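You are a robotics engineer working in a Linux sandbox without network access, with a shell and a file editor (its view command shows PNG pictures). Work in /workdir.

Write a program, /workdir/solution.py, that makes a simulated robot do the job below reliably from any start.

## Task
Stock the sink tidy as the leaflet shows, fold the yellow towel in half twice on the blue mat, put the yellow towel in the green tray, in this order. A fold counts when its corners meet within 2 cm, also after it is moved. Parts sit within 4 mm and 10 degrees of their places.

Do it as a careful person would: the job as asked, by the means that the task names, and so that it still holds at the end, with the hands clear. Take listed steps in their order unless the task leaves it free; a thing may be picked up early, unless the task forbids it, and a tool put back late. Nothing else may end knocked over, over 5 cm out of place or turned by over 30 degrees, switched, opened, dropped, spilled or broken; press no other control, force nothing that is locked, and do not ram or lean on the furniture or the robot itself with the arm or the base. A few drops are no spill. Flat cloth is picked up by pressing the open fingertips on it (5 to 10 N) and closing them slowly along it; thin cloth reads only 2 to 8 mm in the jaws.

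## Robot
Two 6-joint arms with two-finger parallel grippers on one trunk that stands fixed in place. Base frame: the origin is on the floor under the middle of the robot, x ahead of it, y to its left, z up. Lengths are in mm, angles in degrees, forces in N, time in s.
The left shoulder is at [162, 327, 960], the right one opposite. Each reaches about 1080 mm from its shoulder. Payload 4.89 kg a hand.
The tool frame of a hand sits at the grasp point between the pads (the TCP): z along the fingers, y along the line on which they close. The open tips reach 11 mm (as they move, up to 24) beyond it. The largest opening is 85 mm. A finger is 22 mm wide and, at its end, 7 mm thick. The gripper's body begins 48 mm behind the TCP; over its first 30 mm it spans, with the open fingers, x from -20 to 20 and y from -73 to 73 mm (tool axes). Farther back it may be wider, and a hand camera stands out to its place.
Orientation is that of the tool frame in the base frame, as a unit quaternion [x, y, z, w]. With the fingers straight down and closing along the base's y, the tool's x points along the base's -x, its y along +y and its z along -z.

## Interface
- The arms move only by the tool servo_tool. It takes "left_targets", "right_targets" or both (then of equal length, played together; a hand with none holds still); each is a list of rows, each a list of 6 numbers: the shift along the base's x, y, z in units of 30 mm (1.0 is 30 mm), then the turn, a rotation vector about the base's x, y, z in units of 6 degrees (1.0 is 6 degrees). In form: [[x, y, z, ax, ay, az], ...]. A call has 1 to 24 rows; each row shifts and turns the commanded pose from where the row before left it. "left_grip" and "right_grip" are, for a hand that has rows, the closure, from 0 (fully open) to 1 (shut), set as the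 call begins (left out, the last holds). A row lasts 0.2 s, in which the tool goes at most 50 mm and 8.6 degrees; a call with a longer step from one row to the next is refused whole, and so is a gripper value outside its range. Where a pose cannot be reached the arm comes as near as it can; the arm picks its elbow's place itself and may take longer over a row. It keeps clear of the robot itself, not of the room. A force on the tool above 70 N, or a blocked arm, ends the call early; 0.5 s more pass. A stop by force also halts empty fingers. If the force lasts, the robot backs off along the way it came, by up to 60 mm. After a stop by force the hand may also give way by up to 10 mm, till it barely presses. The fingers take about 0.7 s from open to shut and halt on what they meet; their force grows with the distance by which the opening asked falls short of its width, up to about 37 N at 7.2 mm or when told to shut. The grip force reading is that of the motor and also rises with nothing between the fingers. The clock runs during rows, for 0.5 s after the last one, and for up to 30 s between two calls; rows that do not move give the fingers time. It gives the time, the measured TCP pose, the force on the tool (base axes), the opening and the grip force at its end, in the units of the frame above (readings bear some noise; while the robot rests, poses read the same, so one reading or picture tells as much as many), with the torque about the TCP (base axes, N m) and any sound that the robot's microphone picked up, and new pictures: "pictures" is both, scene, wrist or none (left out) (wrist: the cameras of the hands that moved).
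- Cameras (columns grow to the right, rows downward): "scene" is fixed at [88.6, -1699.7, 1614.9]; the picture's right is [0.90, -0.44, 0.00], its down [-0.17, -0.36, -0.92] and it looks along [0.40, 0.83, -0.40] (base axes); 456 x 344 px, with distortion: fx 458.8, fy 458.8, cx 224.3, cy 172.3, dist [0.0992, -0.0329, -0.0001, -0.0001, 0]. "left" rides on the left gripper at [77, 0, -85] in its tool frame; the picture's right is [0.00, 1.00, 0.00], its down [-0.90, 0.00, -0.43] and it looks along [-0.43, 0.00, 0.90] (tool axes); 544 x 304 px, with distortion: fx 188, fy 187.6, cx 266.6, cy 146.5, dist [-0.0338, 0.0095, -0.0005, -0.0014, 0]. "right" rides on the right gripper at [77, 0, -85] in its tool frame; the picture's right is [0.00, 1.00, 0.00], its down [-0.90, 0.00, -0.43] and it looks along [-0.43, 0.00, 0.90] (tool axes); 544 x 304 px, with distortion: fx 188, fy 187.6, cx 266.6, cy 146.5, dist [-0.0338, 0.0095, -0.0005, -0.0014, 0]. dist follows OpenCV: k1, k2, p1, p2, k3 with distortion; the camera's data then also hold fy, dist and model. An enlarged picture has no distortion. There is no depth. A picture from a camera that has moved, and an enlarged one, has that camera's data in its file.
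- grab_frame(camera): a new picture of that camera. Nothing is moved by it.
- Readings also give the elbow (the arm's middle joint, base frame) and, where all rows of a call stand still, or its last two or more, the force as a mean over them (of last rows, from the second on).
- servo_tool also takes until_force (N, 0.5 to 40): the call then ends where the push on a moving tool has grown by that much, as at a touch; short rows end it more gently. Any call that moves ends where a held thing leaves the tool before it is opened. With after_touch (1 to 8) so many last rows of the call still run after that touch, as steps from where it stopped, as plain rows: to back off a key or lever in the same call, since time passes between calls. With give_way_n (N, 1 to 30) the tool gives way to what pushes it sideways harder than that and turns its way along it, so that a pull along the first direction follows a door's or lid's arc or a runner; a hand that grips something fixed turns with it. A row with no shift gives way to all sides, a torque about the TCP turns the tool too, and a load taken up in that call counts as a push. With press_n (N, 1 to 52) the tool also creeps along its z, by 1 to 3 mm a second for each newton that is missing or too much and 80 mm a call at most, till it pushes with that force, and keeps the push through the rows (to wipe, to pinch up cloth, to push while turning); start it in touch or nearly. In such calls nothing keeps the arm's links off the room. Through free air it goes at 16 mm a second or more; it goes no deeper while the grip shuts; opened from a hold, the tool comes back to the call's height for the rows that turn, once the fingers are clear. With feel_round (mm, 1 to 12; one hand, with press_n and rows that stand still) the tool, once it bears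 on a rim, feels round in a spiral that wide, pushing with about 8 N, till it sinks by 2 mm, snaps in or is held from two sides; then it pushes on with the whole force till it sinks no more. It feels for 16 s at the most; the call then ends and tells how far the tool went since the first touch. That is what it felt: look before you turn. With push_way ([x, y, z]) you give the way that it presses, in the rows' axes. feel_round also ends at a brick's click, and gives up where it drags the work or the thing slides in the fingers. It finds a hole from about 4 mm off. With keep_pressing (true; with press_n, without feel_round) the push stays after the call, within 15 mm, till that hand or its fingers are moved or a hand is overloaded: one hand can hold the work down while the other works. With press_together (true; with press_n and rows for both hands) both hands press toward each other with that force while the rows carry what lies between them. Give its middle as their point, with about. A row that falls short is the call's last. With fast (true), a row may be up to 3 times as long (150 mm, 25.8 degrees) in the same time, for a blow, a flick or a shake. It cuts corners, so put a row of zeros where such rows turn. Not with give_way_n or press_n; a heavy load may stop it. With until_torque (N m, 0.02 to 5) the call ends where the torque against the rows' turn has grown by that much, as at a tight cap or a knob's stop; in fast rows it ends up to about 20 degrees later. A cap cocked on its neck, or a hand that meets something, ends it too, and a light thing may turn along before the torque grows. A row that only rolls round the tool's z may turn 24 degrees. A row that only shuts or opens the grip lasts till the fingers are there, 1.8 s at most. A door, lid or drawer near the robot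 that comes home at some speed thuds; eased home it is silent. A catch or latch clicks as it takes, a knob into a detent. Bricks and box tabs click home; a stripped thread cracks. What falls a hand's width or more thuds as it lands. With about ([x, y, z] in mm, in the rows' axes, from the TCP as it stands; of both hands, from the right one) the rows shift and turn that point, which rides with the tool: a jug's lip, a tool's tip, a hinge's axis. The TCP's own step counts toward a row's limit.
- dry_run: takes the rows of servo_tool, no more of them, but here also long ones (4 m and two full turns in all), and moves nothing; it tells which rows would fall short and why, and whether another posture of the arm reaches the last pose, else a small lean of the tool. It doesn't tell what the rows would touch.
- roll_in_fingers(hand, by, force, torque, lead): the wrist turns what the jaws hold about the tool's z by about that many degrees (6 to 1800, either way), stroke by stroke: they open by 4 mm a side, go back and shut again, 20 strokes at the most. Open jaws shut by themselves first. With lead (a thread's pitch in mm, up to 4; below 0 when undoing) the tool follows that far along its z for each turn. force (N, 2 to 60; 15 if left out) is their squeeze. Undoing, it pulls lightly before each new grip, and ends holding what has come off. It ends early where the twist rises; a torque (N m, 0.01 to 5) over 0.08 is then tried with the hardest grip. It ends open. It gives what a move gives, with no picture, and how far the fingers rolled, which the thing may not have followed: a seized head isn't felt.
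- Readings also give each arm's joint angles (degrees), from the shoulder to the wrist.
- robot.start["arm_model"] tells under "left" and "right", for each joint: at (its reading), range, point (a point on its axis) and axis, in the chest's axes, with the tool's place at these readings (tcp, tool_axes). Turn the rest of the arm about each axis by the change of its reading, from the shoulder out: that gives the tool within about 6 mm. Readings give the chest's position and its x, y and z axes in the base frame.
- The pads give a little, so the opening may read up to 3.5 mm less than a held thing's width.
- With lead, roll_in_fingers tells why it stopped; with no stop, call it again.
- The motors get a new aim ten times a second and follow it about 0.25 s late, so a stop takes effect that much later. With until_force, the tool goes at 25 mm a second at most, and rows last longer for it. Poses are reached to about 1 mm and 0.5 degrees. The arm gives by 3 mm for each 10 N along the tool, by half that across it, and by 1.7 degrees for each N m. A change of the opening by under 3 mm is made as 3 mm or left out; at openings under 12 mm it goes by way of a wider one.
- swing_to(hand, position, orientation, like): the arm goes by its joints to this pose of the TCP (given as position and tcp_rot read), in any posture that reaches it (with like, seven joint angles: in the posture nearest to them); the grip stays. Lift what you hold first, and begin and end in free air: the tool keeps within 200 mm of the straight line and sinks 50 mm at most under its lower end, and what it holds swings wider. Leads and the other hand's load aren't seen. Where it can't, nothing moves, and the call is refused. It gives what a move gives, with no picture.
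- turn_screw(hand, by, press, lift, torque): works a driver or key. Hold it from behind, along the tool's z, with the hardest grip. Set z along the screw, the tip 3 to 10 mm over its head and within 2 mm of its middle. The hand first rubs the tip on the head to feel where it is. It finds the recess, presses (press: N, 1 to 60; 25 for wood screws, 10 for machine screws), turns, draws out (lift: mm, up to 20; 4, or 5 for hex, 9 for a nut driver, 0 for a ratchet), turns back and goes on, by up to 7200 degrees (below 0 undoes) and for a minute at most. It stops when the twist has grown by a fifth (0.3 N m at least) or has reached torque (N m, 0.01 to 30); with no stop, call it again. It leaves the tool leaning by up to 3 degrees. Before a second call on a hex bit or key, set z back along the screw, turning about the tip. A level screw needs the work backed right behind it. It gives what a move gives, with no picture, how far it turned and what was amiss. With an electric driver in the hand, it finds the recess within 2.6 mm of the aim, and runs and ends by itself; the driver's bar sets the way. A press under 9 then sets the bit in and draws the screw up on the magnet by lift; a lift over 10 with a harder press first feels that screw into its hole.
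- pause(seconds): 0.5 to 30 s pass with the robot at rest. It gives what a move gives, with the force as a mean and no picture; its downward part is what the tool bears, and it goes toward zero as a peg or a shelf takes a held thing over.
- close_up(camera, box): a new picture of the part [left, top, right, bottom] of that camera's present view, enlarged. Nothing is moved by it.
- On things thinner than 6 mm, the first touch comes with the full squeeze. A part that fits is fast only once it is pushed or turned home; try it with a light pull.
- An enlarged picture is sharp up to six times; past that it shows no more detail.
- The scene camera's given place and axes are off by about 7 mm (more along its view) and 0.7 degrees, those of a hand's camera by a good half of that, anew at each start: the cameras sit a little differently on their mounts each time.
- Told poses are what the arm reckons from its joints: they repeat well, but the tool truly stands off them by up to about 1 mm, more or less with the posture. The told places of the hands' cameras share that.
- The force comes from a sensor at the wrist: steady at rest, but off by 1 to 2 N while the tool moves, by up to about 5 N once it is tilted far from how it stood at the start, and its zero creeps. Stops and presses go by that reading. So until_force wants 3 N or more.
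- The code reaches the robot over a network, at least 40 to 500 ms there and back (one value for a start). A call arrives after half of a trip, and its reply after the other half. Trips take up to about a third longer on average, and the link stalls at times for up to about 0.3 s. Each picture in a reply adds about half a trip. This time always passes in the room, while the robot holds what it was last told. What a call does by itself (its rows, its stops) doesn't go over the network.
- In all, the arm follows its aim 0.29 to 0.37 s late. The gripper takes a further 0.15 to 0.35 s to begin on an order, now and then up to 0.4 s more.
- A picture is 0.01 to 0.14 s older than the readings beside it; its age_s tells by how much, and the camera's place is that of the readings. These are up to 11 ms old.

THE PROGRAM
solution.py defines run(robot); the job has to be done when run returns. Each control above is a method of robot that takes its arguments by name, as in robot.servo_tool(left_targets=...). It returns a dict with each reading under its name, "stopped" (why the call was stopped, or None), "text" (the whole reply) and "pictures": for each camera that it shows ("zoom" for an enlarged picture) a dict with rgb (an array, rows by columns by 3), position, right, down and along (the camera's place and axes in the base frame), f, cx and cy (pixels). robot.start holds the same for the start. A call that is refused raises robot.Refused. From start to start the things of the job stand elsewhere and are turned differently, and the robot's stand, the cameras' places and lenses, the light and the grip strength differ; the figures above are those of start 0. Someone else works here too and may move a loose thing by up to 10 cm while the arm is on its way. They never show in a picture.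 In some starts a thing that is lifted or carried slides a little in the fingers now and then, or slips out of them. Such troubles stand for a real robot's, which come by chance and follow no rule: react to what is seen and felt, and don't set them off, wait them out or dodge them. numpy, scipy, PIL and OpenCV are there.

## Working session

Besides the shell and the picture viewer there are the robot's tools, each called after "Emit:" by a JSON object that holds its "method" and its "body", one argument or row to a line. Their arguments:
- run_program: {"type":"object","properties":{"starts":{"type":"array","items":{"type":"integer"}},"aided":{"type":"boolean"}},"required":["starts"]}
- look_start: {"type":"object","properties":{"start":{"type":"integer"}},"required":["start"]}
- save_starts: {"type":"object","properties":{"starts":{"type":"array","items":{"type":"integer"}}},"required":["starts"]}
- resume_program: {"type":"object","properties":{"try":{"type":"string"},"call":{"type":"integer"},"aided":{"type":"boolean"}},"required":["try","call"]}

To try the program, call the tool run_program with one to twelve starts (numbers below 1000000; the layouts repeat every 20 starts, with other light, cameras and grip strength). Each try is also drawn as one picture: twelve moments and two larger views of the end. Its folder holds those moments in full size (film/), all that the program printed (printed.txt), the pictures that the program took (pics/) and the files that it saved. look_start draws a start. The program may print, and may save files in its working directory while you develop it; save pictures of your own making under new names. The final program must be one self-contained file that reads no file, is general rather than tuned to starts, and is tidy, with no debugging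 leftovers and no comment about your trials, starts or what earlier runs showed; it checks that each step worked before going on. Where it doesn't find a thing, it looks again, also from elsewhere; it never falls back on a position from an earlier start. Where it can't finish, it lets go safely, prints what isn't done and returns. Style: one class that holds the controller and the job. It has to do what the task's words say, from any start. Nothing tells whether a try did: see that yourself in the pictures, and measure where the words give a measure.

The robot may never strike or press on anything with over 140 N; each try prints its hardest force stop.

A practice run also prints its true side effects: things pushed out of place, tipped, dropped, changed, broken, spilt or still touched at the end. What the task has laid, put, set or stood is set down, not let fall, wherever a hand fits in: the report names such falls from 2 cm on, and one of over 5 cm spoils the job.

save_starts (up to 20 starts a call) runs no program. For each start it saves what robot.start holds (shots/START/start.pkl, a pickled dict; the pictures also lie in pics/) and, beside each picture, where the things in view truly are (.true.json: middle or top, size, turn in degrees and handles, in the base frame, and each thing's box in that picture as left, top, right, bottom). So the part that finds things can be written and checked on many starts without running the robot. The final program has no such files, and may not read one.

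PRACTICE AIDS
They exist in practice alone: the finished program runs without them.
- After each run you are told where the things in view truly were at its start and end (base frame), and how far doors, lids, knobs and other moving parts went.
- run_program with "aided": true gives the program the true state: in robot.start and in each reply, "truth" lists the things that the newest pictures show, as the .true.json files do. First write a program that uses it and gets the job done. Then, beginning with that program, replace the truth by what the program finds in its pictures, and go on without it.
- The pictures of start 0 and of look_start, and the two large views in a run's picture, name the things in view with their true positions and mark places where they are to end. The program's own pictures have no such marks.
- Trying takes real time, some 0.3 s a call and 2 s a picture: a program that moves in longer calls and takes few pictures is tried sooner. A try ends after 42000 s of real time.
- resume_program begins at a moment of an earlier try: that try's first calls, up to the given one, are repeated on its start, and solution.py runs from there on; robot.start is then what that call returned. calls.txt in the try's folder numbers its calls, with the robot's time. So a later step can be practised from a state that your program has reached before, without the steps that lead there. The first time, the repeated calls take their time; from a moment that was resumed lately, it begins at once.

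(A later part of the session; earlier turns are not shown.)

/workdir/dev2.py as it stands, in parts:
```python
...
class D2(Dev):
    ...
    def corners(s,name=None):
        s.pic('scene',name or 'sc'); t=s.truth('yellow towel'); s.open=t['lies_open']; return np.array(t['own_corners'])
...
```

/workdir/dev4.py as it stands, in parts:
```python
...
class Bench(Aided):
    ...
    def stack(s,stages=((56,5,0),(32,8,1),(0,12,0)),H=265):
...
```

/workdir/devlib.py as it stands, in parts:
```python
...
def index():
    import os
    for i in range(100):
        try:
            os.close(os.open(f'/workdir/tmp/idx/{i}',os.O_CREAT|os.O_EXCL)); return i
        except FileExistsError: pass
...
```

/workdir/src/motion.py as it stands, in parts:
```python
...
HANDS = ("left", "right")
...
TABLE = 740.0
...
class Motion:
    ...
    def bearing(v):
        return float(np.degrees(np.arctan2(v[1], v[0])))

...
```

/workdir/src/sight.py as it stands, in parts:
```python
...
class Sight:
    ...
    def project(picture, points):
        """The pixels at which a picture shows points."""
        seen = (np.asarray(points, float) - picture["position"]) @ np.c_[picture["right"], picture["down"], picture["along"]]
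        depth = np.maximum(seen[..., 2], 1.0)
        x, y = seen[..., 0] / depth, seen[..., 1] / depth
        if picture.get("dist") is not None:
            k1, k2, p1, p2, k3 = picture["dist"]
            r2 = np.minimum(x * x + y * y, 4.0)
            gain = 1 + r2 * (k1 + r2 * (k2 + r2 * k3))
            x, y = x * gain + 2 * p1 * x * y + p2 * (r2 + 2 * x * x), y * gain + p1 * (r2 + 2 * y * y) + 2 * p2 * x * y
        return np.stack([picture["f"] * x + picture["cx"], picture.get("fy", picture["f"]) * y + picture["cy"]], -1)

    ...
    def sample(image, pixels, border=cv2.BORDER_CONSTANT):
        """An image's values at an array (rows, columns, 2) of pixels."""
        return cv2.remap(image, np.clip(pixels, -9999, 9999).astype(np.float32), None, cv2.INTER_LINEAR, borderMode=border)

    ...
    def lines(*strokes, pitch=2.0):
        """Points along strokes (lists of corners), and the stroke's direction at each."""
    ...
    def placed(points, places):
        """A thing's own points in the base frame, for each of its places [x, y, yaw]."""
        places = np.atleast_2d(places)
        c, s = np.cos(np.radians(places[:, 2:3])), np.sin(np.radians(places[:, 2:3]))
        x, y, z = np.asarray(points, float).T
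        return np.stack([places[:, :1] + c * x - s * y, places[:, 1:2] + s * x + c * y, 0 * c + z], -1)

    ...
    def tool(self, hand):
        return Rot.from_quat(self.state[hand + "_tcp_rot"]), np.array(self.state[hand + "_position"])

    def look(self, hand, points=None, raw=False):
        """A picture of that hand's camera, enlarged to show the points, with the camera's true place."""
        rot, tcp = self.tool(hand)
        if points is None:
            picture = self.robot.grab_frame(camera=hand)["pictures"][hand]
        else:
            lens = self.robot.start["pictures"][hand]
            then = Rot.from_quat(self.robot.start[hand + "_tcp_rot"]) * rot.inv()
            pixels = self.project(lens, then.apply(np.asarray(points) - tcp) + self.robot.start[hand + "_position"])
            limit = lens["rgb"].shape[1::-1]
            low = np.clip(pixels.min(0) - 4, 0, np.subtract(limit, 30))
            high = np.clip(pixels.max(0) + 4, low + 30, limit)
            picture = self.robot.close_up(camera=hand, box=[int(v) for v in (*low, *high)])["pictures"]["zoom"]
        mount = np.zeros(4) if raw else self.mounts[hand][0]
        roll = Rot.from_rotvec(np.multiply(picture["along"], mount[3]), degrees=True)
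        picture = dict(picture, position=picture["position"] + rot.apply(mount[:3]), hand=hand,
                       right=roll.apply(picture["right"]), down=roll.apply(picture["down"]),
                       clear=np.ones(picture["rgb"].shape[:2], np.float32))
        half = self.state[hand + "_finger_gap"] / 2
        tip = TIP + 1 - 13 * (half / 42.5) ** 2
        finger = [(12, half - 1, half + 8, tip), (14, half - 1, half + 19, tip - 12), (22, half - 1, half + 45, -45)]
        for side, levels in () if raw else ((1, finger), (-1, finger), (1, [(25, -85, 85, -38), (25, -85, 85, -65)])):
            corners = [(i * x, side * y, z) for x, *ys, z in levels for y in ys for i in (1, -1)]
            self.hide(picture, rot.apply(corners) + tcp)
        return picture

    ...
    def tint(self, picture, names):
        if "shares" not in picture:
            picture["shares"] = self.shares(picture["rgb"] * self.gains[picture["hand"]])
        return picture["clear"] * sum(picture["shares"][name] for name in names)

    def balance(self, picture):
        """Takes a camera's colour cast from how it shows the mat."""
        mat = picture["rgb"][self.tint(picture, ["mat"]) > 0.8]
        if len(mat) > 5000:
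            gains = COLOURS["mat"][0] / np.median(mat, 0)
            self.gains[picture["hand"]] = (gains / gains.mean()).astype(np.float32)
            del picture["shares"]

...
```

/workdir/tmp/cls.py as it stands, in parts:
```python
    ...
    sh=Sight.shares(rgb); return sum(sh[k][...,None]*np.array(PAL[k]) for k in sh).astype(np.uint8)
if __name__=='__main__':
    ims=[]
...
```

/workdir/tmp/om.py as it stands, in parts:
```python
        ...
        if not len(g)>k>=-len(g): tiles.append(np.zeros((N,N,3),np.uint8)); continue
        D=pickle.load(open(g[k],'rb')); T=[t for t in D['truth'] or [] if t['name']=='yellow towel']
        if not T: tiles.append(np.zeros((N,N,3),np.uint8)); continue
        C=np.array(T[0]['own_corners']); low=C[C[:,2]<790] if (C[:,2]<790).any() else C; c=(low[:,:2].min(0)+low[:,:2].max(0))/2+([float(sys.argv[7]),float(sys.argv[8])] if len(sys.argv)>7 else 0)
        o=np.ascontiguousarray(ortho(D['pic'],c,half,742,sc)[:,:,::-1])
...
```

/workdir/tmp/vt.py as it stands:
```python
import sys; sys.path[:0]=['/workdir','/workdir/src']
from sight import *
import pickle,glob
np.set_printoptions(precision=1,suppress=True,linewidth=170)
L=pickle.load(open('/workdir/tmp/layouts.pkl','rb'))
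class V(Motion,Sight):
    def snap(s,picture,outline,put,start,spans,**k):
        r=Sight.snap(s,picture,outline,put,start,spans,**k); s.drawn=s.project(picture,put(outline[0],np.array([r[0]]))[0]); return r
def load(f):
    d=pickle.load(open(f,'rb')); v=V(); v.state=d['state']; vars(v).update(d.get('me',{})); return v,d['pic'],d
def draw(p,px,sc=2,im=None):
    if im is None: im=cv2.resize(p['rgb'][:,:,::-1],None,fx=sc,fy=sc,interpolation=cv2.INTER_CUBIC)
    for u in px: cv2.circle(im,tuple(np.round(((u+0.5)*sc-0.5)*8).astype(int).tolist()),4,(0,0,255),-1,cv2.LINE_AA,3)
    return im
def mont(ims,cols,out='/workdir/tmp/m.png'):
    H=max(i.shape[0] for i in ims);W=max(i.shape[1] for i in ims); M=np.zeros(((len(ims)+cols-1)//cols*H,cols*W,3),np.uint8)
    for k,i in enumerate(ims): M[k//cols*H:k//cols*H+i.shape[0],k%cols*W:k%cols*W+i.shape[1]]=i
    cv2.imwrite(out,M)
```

View /workdir/tmp/m.png

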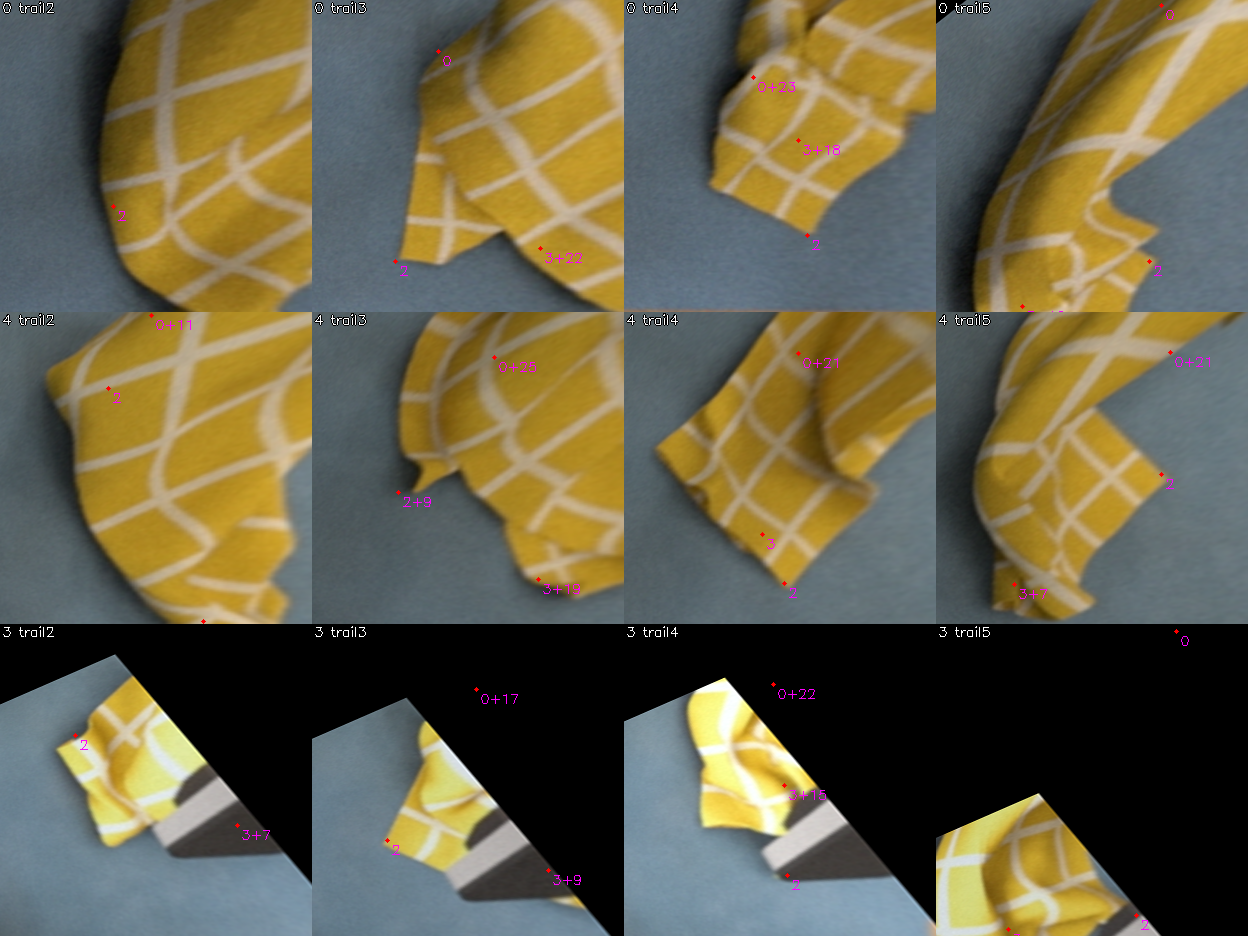

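```bash
cd /workdir && cat > src/cloth.py <<'E'
from sight import *

WIDTH, LENGTH = 290.0, 392.0


class Cloth:
    def top_view(self, picture, middle, half, z=TABLE + 2):
        """The mat about a spot as seen from above, a pixel a millimetre: how surely each point shows the towel,
        shows the bare table, and shows one of the towel's white lines."""
        steps = np.arange(-half, half + 1.0)
        grid = np.dstack([*np.meshgrid(middle[0] + steps, middle[1] + steps), np.full((len(steps), len(steps)), z)])
        pixels = self.project(picture, grid)
        rgb = self.sample(picture["rgb"] * self.gains[picture["hand"]], pixels) + 6
        clear = self.sample(picture["clear"], pixels) > 0.99
        warmth = (rgb[..., 0] - rgb[..., 2]) / (rgb[..., 0] + rgb[..., 2])
        yellow = (self.sample(self.tint(picture, ["yellow"]), pixels) > 0.5).astype(np.uint8)
        yellow = cv2.morphologyEx(yellow, cv2.MORPH_OPEN, np.ones((3, 3)))
        near = cv2.morphologyEx(yellow, cv2.MORPH_CLOSE, cv2.getStructuringElement(cv2.MORPH_ELLIPSE, (21, 21))) > 0
        towel = clear & ((yellow > 0) | near & (warmth > 0.02))
        full = cv2.dilate(warmth * yellow, np.ones((13, 13)))
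        stripe = np.clip(2.5 * (1 - warmth / np.maximum(full, 0.1)) - 0.5, 0, 1) * towel
        return np.dstack([towel, clear & ~towel, stripe]).astype(np.float32)

    def find_corners(self, picture, middle, half, z=TABLE + 2):
        """The towel's corners that lie flat and free on the table, best first: score, place, and the direction
        of the edge from which the towel lies anticlockwise."""
        layers = self.top_view(picture, middle, half, z)
        soft = cv2.GaussianBlur(layers, (0, 0), 1.0)
        share = cv2.filter2D(layers[..., 0], -1, cv2.getStructuringElement(cv2.MORPH_ELLIPSE, (37, 37)) / 1030)
        run = np.arange(3.0, 36, 2)
        edges = [np.r_[np.c_[run, off + 0 * run], np.c_[off + 0 * run, run]] for off in (1.5, -1.5, -7)]
        found = []
        for contour in cv2.findContours(layers[..., 0].astype(np.uint8), cv2.RETR_EXTERNAL, cv2.CHAIN_APPROX_NONE)[0]:
            rim = contour[:, 0]
            shares = share[rim[:, 1], rim[:, 0]]
            lowest = np.min([np.roll(shares, k) for k in range(-8, 9)], 0)
            for k in np.flatnonzero((shares == lowest) & (shares < 0.4) & (len(rim) > 150)):
                inward = self.bearing(rim[(k + 20) % len(rim)] + rim[k - 20] - 2.0 * rim[k])
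                best = np.r_[rim[k], inward - 45]

                def mean(points, tries, layer):
                    return self.sample(soft[..., layer].copy(), self.placed(np.c_[points, 0 * points[:, 0]], tries)[..., :2]).mean(1)

                for span in (6, 2, 0.7):
                    steps = np.linspace(-span, span, 7)
                    tries = best + np.stack(np.meshgrid(steps, steps, 2.5 * steps), -1).reshape(-1, 3)
                    scores = mean(edges[0], tries, 0) + mean(edges[1], tries, 1) - 1
                    best = tries[np.argmax(scores)]
                square = np.stack(np.meshgrid(*[np.arange(4.0, 21, 2)] * 2), -1).reshape(-1, 2)
                plain = 1 - mean(square, best, 2)[0]
                profiles = [[mean(np.c_[0 * run[:13] + off, run[:13]][:, ::way], best, 2)[0] for off in range(10, 50)] for way in (1, -1)]
                found.append((scores.max(), mean(edges[2], best, 1)[0], plain, np.max(profiles, 1), np.argmax(profiles, 1) + 10, best + [*(middle - half), 0]))
        return found
E
cat > tmp/c1.py <<'E'
from vt import *
from cloth import *
class W(V,Cloth): pass
def loadc(f):
    d=pickle.load(open(f,'rb')); v=W(); v.state=d['state']; v.gains={h:np.ones(3,np.float32) for h in HANDS}; v.mounts={h:(np.zeros(4),0) for h in HANDS}; vars(v).update(d.get('me',{})); p=d['pic']
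    if 'clear' not in p:
        h=min(HANDS,key=lambda h:np.linalg.norm(np.subtract(v.state[h+'_position'],p['position'])))
        class R:
            def grab_frame(s,camera): return {'pictures':{camera:d['pic']}}
        v.robot=R(); p=v.look(h); v.balance(p)
    T=[t for t in d['truth'] or [] if t['name']=='yellow towel']
    return v,p,np.array(T[0]['own_corners']) if T else None
if __name__=='__main__':
  rows=[]
  for f in sorted(glob.glob('/workdir/runs/022_start*/*trail*.pkl')+glob.glob('/workdir/runs/015_start*/*_heap*.pkl')+glob.glob('/workdir/runs/015_start*/*_W[lr].pkl')+glob.glob('/workdir/runs/015_start*/*_traill.pkl')+glob.glob('/workdir/runs/015_start*/*_rg?.pkl')):
    v,p,C=loadc(f)
    if C is None or not (C[:,2]<790).any(): continue
    low=C[C[:,2]<790]; m=(low[:,:2].min(0)+low[:,:2].max(0))/2
    for r in v.find_corners(p,m,200):
        d=np.linalg.norm(C[:,:2]-r[-1][:2],axis=1); i=d.argmin(); rows.append((f,i,d[i],C[i,2],*r))
  pickle.dump(rows,open('/workdir/tmp/corners.pkl','wb'))
  for i in range(4):
    print('corner',i)
    for r in [r for r in rows if r[1]==i and r[2]<9 and r[3]<746 and r[4]>0.55][:16]: print('  ',r[0][-24:-4],round(r[2],1),np.round(r[4:7],2).tolist(),np.round(r[7],2).tolist(),r[8])
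E
cd tmp && time python3 c1.py | sed 's/\(\.[0-9][0-9]\)[0-9]*/\1/g'
```

```text
corner 0
   uns/015_start0/08_Wr 3.4 [0.66, 0.95, 0.88] [0.52, 0.54] [47 46]
   uns/015_start0/08_Wr 3.4 [0.66, 0.95, 0.88] [0.52, 0.54] [47 46]
   ns/015_start0/14_rgl 5.2 [0.69, 1.0, 1.0] [0.98, 0.99] [27 29]
   ns/015_start1/14_rgl 4.0 [0.74, 1.0, 1.0] [1.0, 0.99] [27 29]
   ns/015_start1/16_rgl 2.9 [0.74, 1.0, 1.0] [1.0, 1.0] [28 29]
   ns/015_start1/17_rgl 2.5 [0.75, 1.0, 1.0] [1.0, 1.0] [28 29]
   ns/015_start11/08_Wr 5.8 [0.64, 1.0, 1.0] [0.98, 0.98] [27 29]
   s/015_start11/14_rgl 3.3 [0.67, 1.0, 1.0] [0.99, 0.99] [28 31]
   uns/015_start4/08_Wr 5.0 [0.64, 0.93, 0.97] [0.95, 0.25] [48 25]
   ns/015_start4/14_rgl 1.9 [0.76, 1.0, 1.0] [1.0, 1.0] [27 29]
   ns/015_start5/14_rgl 2.1 [0.79, 1.0, 1.0] [1.0, 0.99] [27 30]
   ns/015_start5/16_rgl 3.3 [0.77, 1.0, 1.0] [1.0, 0.99] [28 30]
   uns/015_start7/08_Wr 4.6 [0.57, 0.81, 0.82] [0.49, 0.60] [28 33]
   ns/015_start7/14_rgl 1.7 [0.76, 1.0, 1.0] [1.0, 0.99] [27 29]
corner 1
   /015_start0/02_heapr 8.4 [0.76, 1.0, 1.0] [0.99, 0.98] [28 31]
   /015_start1/02_heapr 2.1 [0.72, 1.0, 1.0] [0.98, 0.93] [27 30]
   /015_start1/02_heapr 2.0 [0.72, 1.0, 1.0] [0.98, 0.93] [27 30]
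   015_start11/02_heapr 3.9 [0.70, 1.0, 1.0] [0.97, 0.95] [28 30]
   015_start14/02_heapr 3.3 [0.79, 1.0, 1.0] [1.0, 0.99] [28 31]
   015_start15/02_heapr 4.0 [0.74, 1.0, 1.0] [0.99, 0.98] [27 29]
   015_start16/02_heapr 2.4 [0.73, 1.0, 1.0] [0.99, 0.94] [28 31]
   /015_start2/02_heapr 8.3 [0.76, 1.0, 1.0] [0.99, 0.99] [27 30]
   /015_start3/02_heapr 5.2 [0.75, 1.0, 1.0] [0.99, 0.98] [28 30]
   /015_start4/02_heapr 5.1 [0.75, 1.0, 1.0] [0.99, 0.97] [28 30]
   /015_start5/02_heapr 5.7 [0.76, 1.0, 1.0] [1.0, 0.98] [28 31]
   ns/015_start5/15_rgr 3.8 [0.62, 1.0, 1.0] [0.89, 0.99] [28 29]
   /015_start6/02_heapr 7.0 [0.69, 1.0, 1.0] [0.98, 0.97] [27 30]
   ns/015_start6/16_rgl 3.6 [0.66, 1.0, 0.63] [0.93, 0.79] [23 16]
   ns/015_start6/17_rgr 7.8 [0.58, 1.0, 1.0] [0.98, 0.80] [27 27]
   ns/015_start6/18_rgr 6.7 [0.62, 1.0, 1.0] [0.98, 0.86] [30 29]
corner 2
   uns/015_start0/10_Wr 6.4 [0.72, 1.0, 1.0] [0.97, 0.99] [31 29]
   uns/015_start1/10_Wr 0.3 [0.63, 1.0, 1.0] [0.88, 0.89] [28 26]
   ns/015_start11/10_Wr 3.1 [0.62, 1.0, 1.0] [0.92, 0.89] [27 29]
   ns/015_start14/10_Wr 5.0 [0.68, 1.0, 1.0] [0.99, 0.97] [31 29]
   015_start2/07_traill 2.2 [0.58, 0.98, 0.68] [0.57, 0.72] [27 19]
   uns/015_start2/12_Wr 7.8 [0.67, 1.0, 1.0] [0.75, 0.67] [35 27]
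   uns/015_start4/10_Wr 3.9 [0.61, 1.0, 1.0] [0.94, 0.92] [29 28]
   uns/015_start5/10_Wr 5.3 [0.68, 1.0, 1.0] [0.98, 0.95] [31 28]
   uns/015_start7/10_Wr 4.2 [0.64, 1.0, 1.0] [0.97, 0.93] [29 27]
   022_start0/09_trail3 7.0 [0.61, 1.0, 1.0] [0.52, 0.98] [29 31]
   022_start0/11_trail4 4.0 [0.56, 1.0, 0.98] [0.68, 0.91] [36 25]
   022_start1/07_trail2 6.5 [0.67, 1.0, 1.0] [0.5, 0.34] [43 49]
   022_start1/11_trail4 6.0 [0.57, 1.0, 0.99] [0.97, 0.82] [31 25]
   22_start11/11_trail4 6.6 [0.57, 1.0, 0.99] [0.82, 0.92] [31 27]
   022_start2/07_trail2 4.9 [0.64, 1.0, 0.95] [0.85, 0.95] [30 30]
   022_start6/03_trail0 8.6 [0.57, 1.0, 1.0] [0.56, 0.15] [27 10]
corner 3
real	1m1.228s
user	0m59.373s
sys	0m2.026s
```

```bash
cd /workdir && python3 - <<'E'
s=open('src/cloth.py').read()
old=s[s.index("    def find_corners("):]
s=s.replace(old,'''    def find_corners(self, picture, middle, half):
        """The towel's corners that lie flat and free on the table, best first, as (score, [x, y, yaw]). The towel
        lies anticlockwise from the edge that runs along yaw. A corner shows a plain square within two lines."""
        layers = self.top_view(picture, middle, half)
        towel, bare, stripe = cv2.split(cv2.GaussianBlur(layers, (0, 0), 1.0))
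        share = cv2.filter2D(layers[..., 0], -1, cv2.getStructuringElement(cv2.MORPH_ELLIPSE, (37, 37)) / 1030)
        run = np.arange(3.0, 32, 2)
        square = np.stack(np.meshgrid(run[1:9], run[1:9]), -1).reshape(-1, 2)

        def mean(layer, points, places):
            return self.sample(layer, self.placed(np.c_[points, 0 * points[:, 0]], places)[..., :2]).mean(1)

        def beside(off):
            return np.c_[run, off + 0 * run], np.c_[off + 0 * run, run]

        found = []
        for contour in cv2.findContours(layers[..., 0].astype(np.uint8), cv2.RETR_EXTERNAL, cv2.CHAIN_APPROX_NONE)[0]:
            rim = contour[:, 0]
            shares = share[rim[:, 1], rim[:, 0]]
            lowest = np.min([np.roll(shares, k) for k in range(-8, 9)], 0)
            for k in np.flatnonzero((shares == lowest) & (shares < 0.4) & (len(rim) > 150)):
                place = np.r_[rim[k], self.bearing(rim[(k + 20) % len(rim)] + rim[k - 20] - 2.0 * rim[k]) - 45]
                for span in (6, 2, 0.7):
                    steps = np.linspace(-span, span, 7)
                    tries = place + np.stack(np.meshgrid(steps, steps, 2.5 * steps), -1).reshape(-1, 3)
                    fits = mean(towel, np.vstack(beside(1.5)), tries) + mean(bare, np.vstack(beside(-1.5)), tries) - 1
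                    place = tries[np.argmax(fits)]
                lines = np.max([[mean(stripe, line, place)[0] for line in beside(off)] for off in range(25, 35)], 0)
                faults = 3 * mean(stripe, square, place)[0] + 1 - mean(bare, np.vstack(beside(-8)), place)[0]
                found.append((fits.max() + lines.mean() / 2 + lines.min() / 2 - faults, place + [*(middle - half), 0]))
        return sorted(found, key=lambda corner: -corner[0])
''')
open('src/cloth.py','w').write(s)
s=open('tmp/c1.py').read()
s=s[:s.index("  for i in range(4):")]+'''  good=[r for r in rows if r[2]<11 and r[3]<747]; bad=sorted([r for r in rows if not(r[2]<11 and r[3]<747)],key=lambda r:-r[4])
  print('true trail',sorted([round(float(r[4]),2) for r in good if '022' in r[0]]))
  print('true other',sorted([round(float(r[4]),2) for r in good if '022' not in r[0]]))
  for r in bad[:16]: print(r[0][-24:-4],r[1],round(r[2]),r[3],round(float(r[4]),2))
  ims=[]
  for r in bad[:12]+sorted([r for r in good if '022' in r[0]],key=lambda r:-r[4])[:24]:
    v,p,C=loadc(r[0]); g=np.arange(-25,75,0.5); G=np.stack([*np.meshgrid(g,g),742+0*np.meshgrid(g,g)[0]],-1).reshape(-1,3)
    im=v.sample(p['rgb'],v.project(p,v.placed(G,r[5]).reshape(200,200,3)))[:,:,::-1].copy(); cv2.putText(im,f'{r[4]:.2f} c{r[1]} {r[2]:.0f} +{r[3]-741:.0f}',(2,14),0,0.5,(0,0,255),1); ims.append(im)
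  mont(ims,6)
'''
open('tmp/c1.py','w').write(s)
E
cd tmp && time python3 c1.py
```

```text
true trail [-0.32, 0.04, 0.3, 0.53, 0.63, 0.74, 0.75, 0.75, 1.0, 1.01, 1.19, 1.2, 1.22, 1.24, 1.28, 1.3, 1.42, 1.42, 1.48, 1.66]
true other [-0.38, -0.37, -0.08, -0.06, 0.17, 0.4, 0.43, 0.44, 0.49, 0.65, 0.79, 0.79, 0.8, 0.81, 0.84, 0.84, 0.85, 0.86, 0.95, 1.16, 1.22, 1.45, 1.47, 1.48, 1.5, 1.51, 1.57, 1.57, 1.61, 1.61, 1.62, 1.65, 1.65, 1.65, 1.66, 1.67, 1.67, 1.67, 1.69, 1.69, 1.72, 1.72, 1.73, 1.74, 1.75, 1.75, 1.75, 1.76, 1.76, 1.76, 1.77, 1.77, 1.77, 1.78, 1.79]
ns/015_start0/15_rgr 1 6 757.0 1.71
s/015_start11/15_rgr 1 3 755.0 1.68
ns/015_start4/15_rgr 1 2 748.0 1.6
015_start2/07_traill 3 2 749.0 1.59
015_start2/07_traill 3 2 749.0 1.59
022_start2/11_trail4 2 12 741.0 1.58
ns/015_start16/14_Wr 2 34 741.0 1.49
ns/015_start16/12_Wr 2 42 741.0 1.44
/015_start4/02_heapr 2 100 767.0 1.42
s/015_start14/15_rgr 2 24 751.0 1.4
022_start4/13_trail5 3 22 748.0 1.35
/015_start5/02_heapr 2 105 767.0 1.34
s/015_start14/15_rgr 1 101 764.0 1.24
ns/015_start2/16_rgl 0 83 741.0 1.23
022_start5/03_trail0 3 40 753.0 1.23
022_start1/13_trail5 3 57 750.0 1.23
real	0m56.477s
user	0m53.921s
sys	0m2.373s
```

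View /workdir/tmp/m.png

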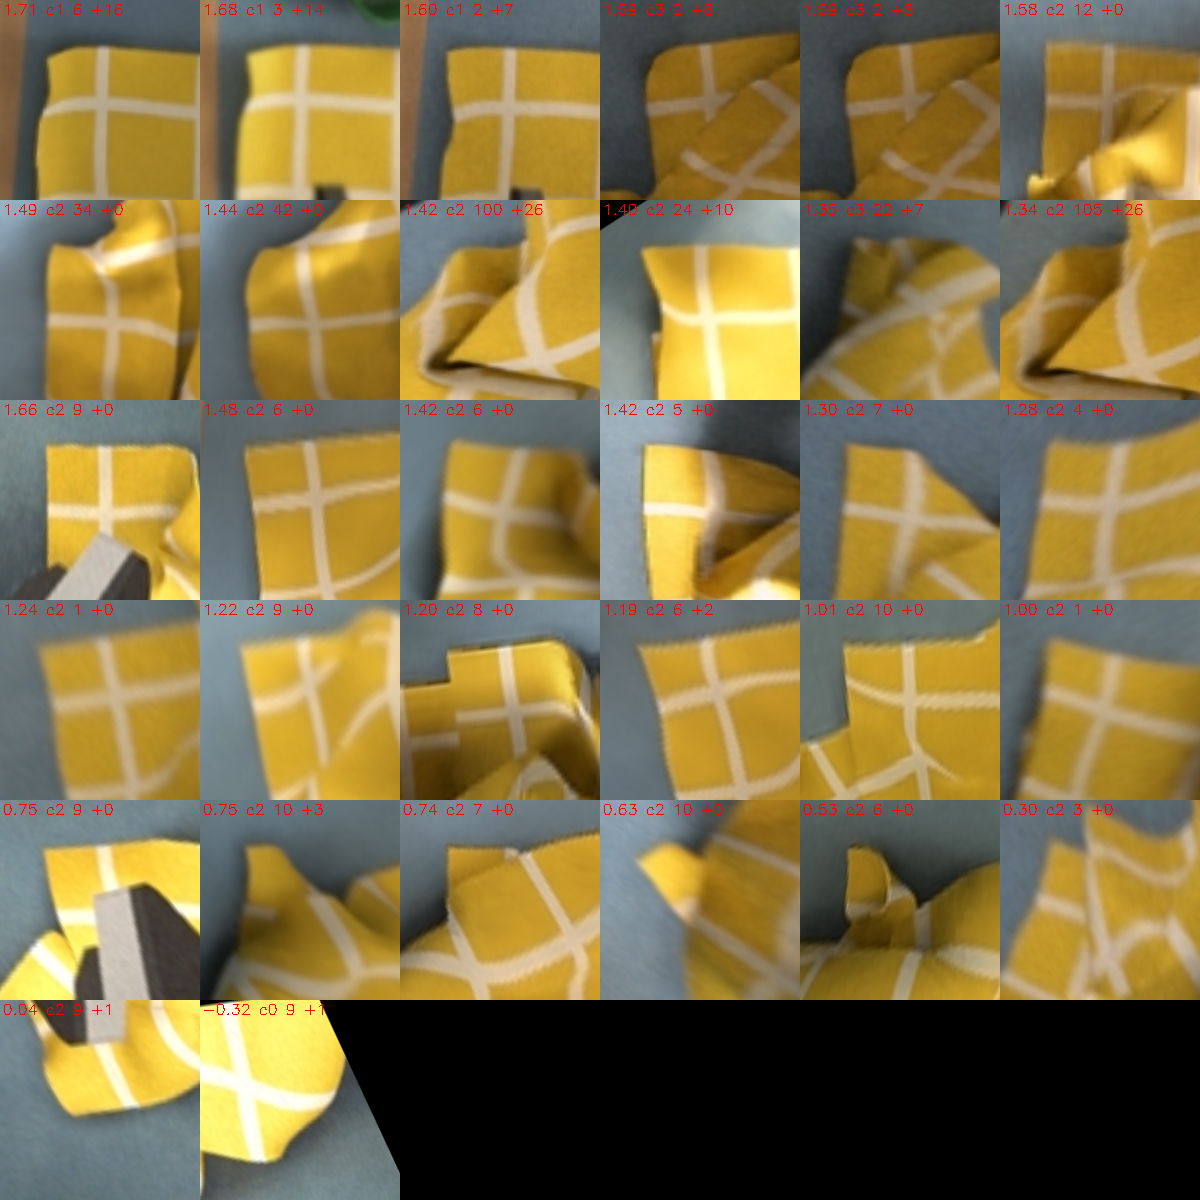

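```bash
cd /workdir && ls && ls src tmp | head -120 && wc -l src/*.py dev*.py
```

```text
__pycache__
bench.py
dev2.py
dev3.py
dev4.py
dev5.py
devlib.py
mont.py
pics
runs
shots
solution.py
src
start0
tmp
src:
__pycache__
cloth.py
motion.py
sight.py
tidy.py
towel.py

tmp:
a.png
all_left.png
all_right.png
all_scene.png
c1.py
cls.py
col.py
corners.pkl
crop.py
fake.py
fake2.py
geo.py
idx
layouts.pkl
log.txt
m.png
m1.png
m2.png
mounts23.pkl
om.py
pm.py
show.py
sol_tidy.py
sum.sh
t1.py
t10.py
t11.py
t12.py
t2.py
t3.py
t4.py
t5.py
t6.py
t7.py
t8.py
t9.py
vt.py
   54 src/cloth.py
  211 src/motion.py
  320 src/sight.py
  177 src/tidy.py
   74 src/towel.py
   49 dev2.py
  130 dev3.py
  140 dev4.py
   67 dev5.py
   99 devlib.py
 1321 total
```

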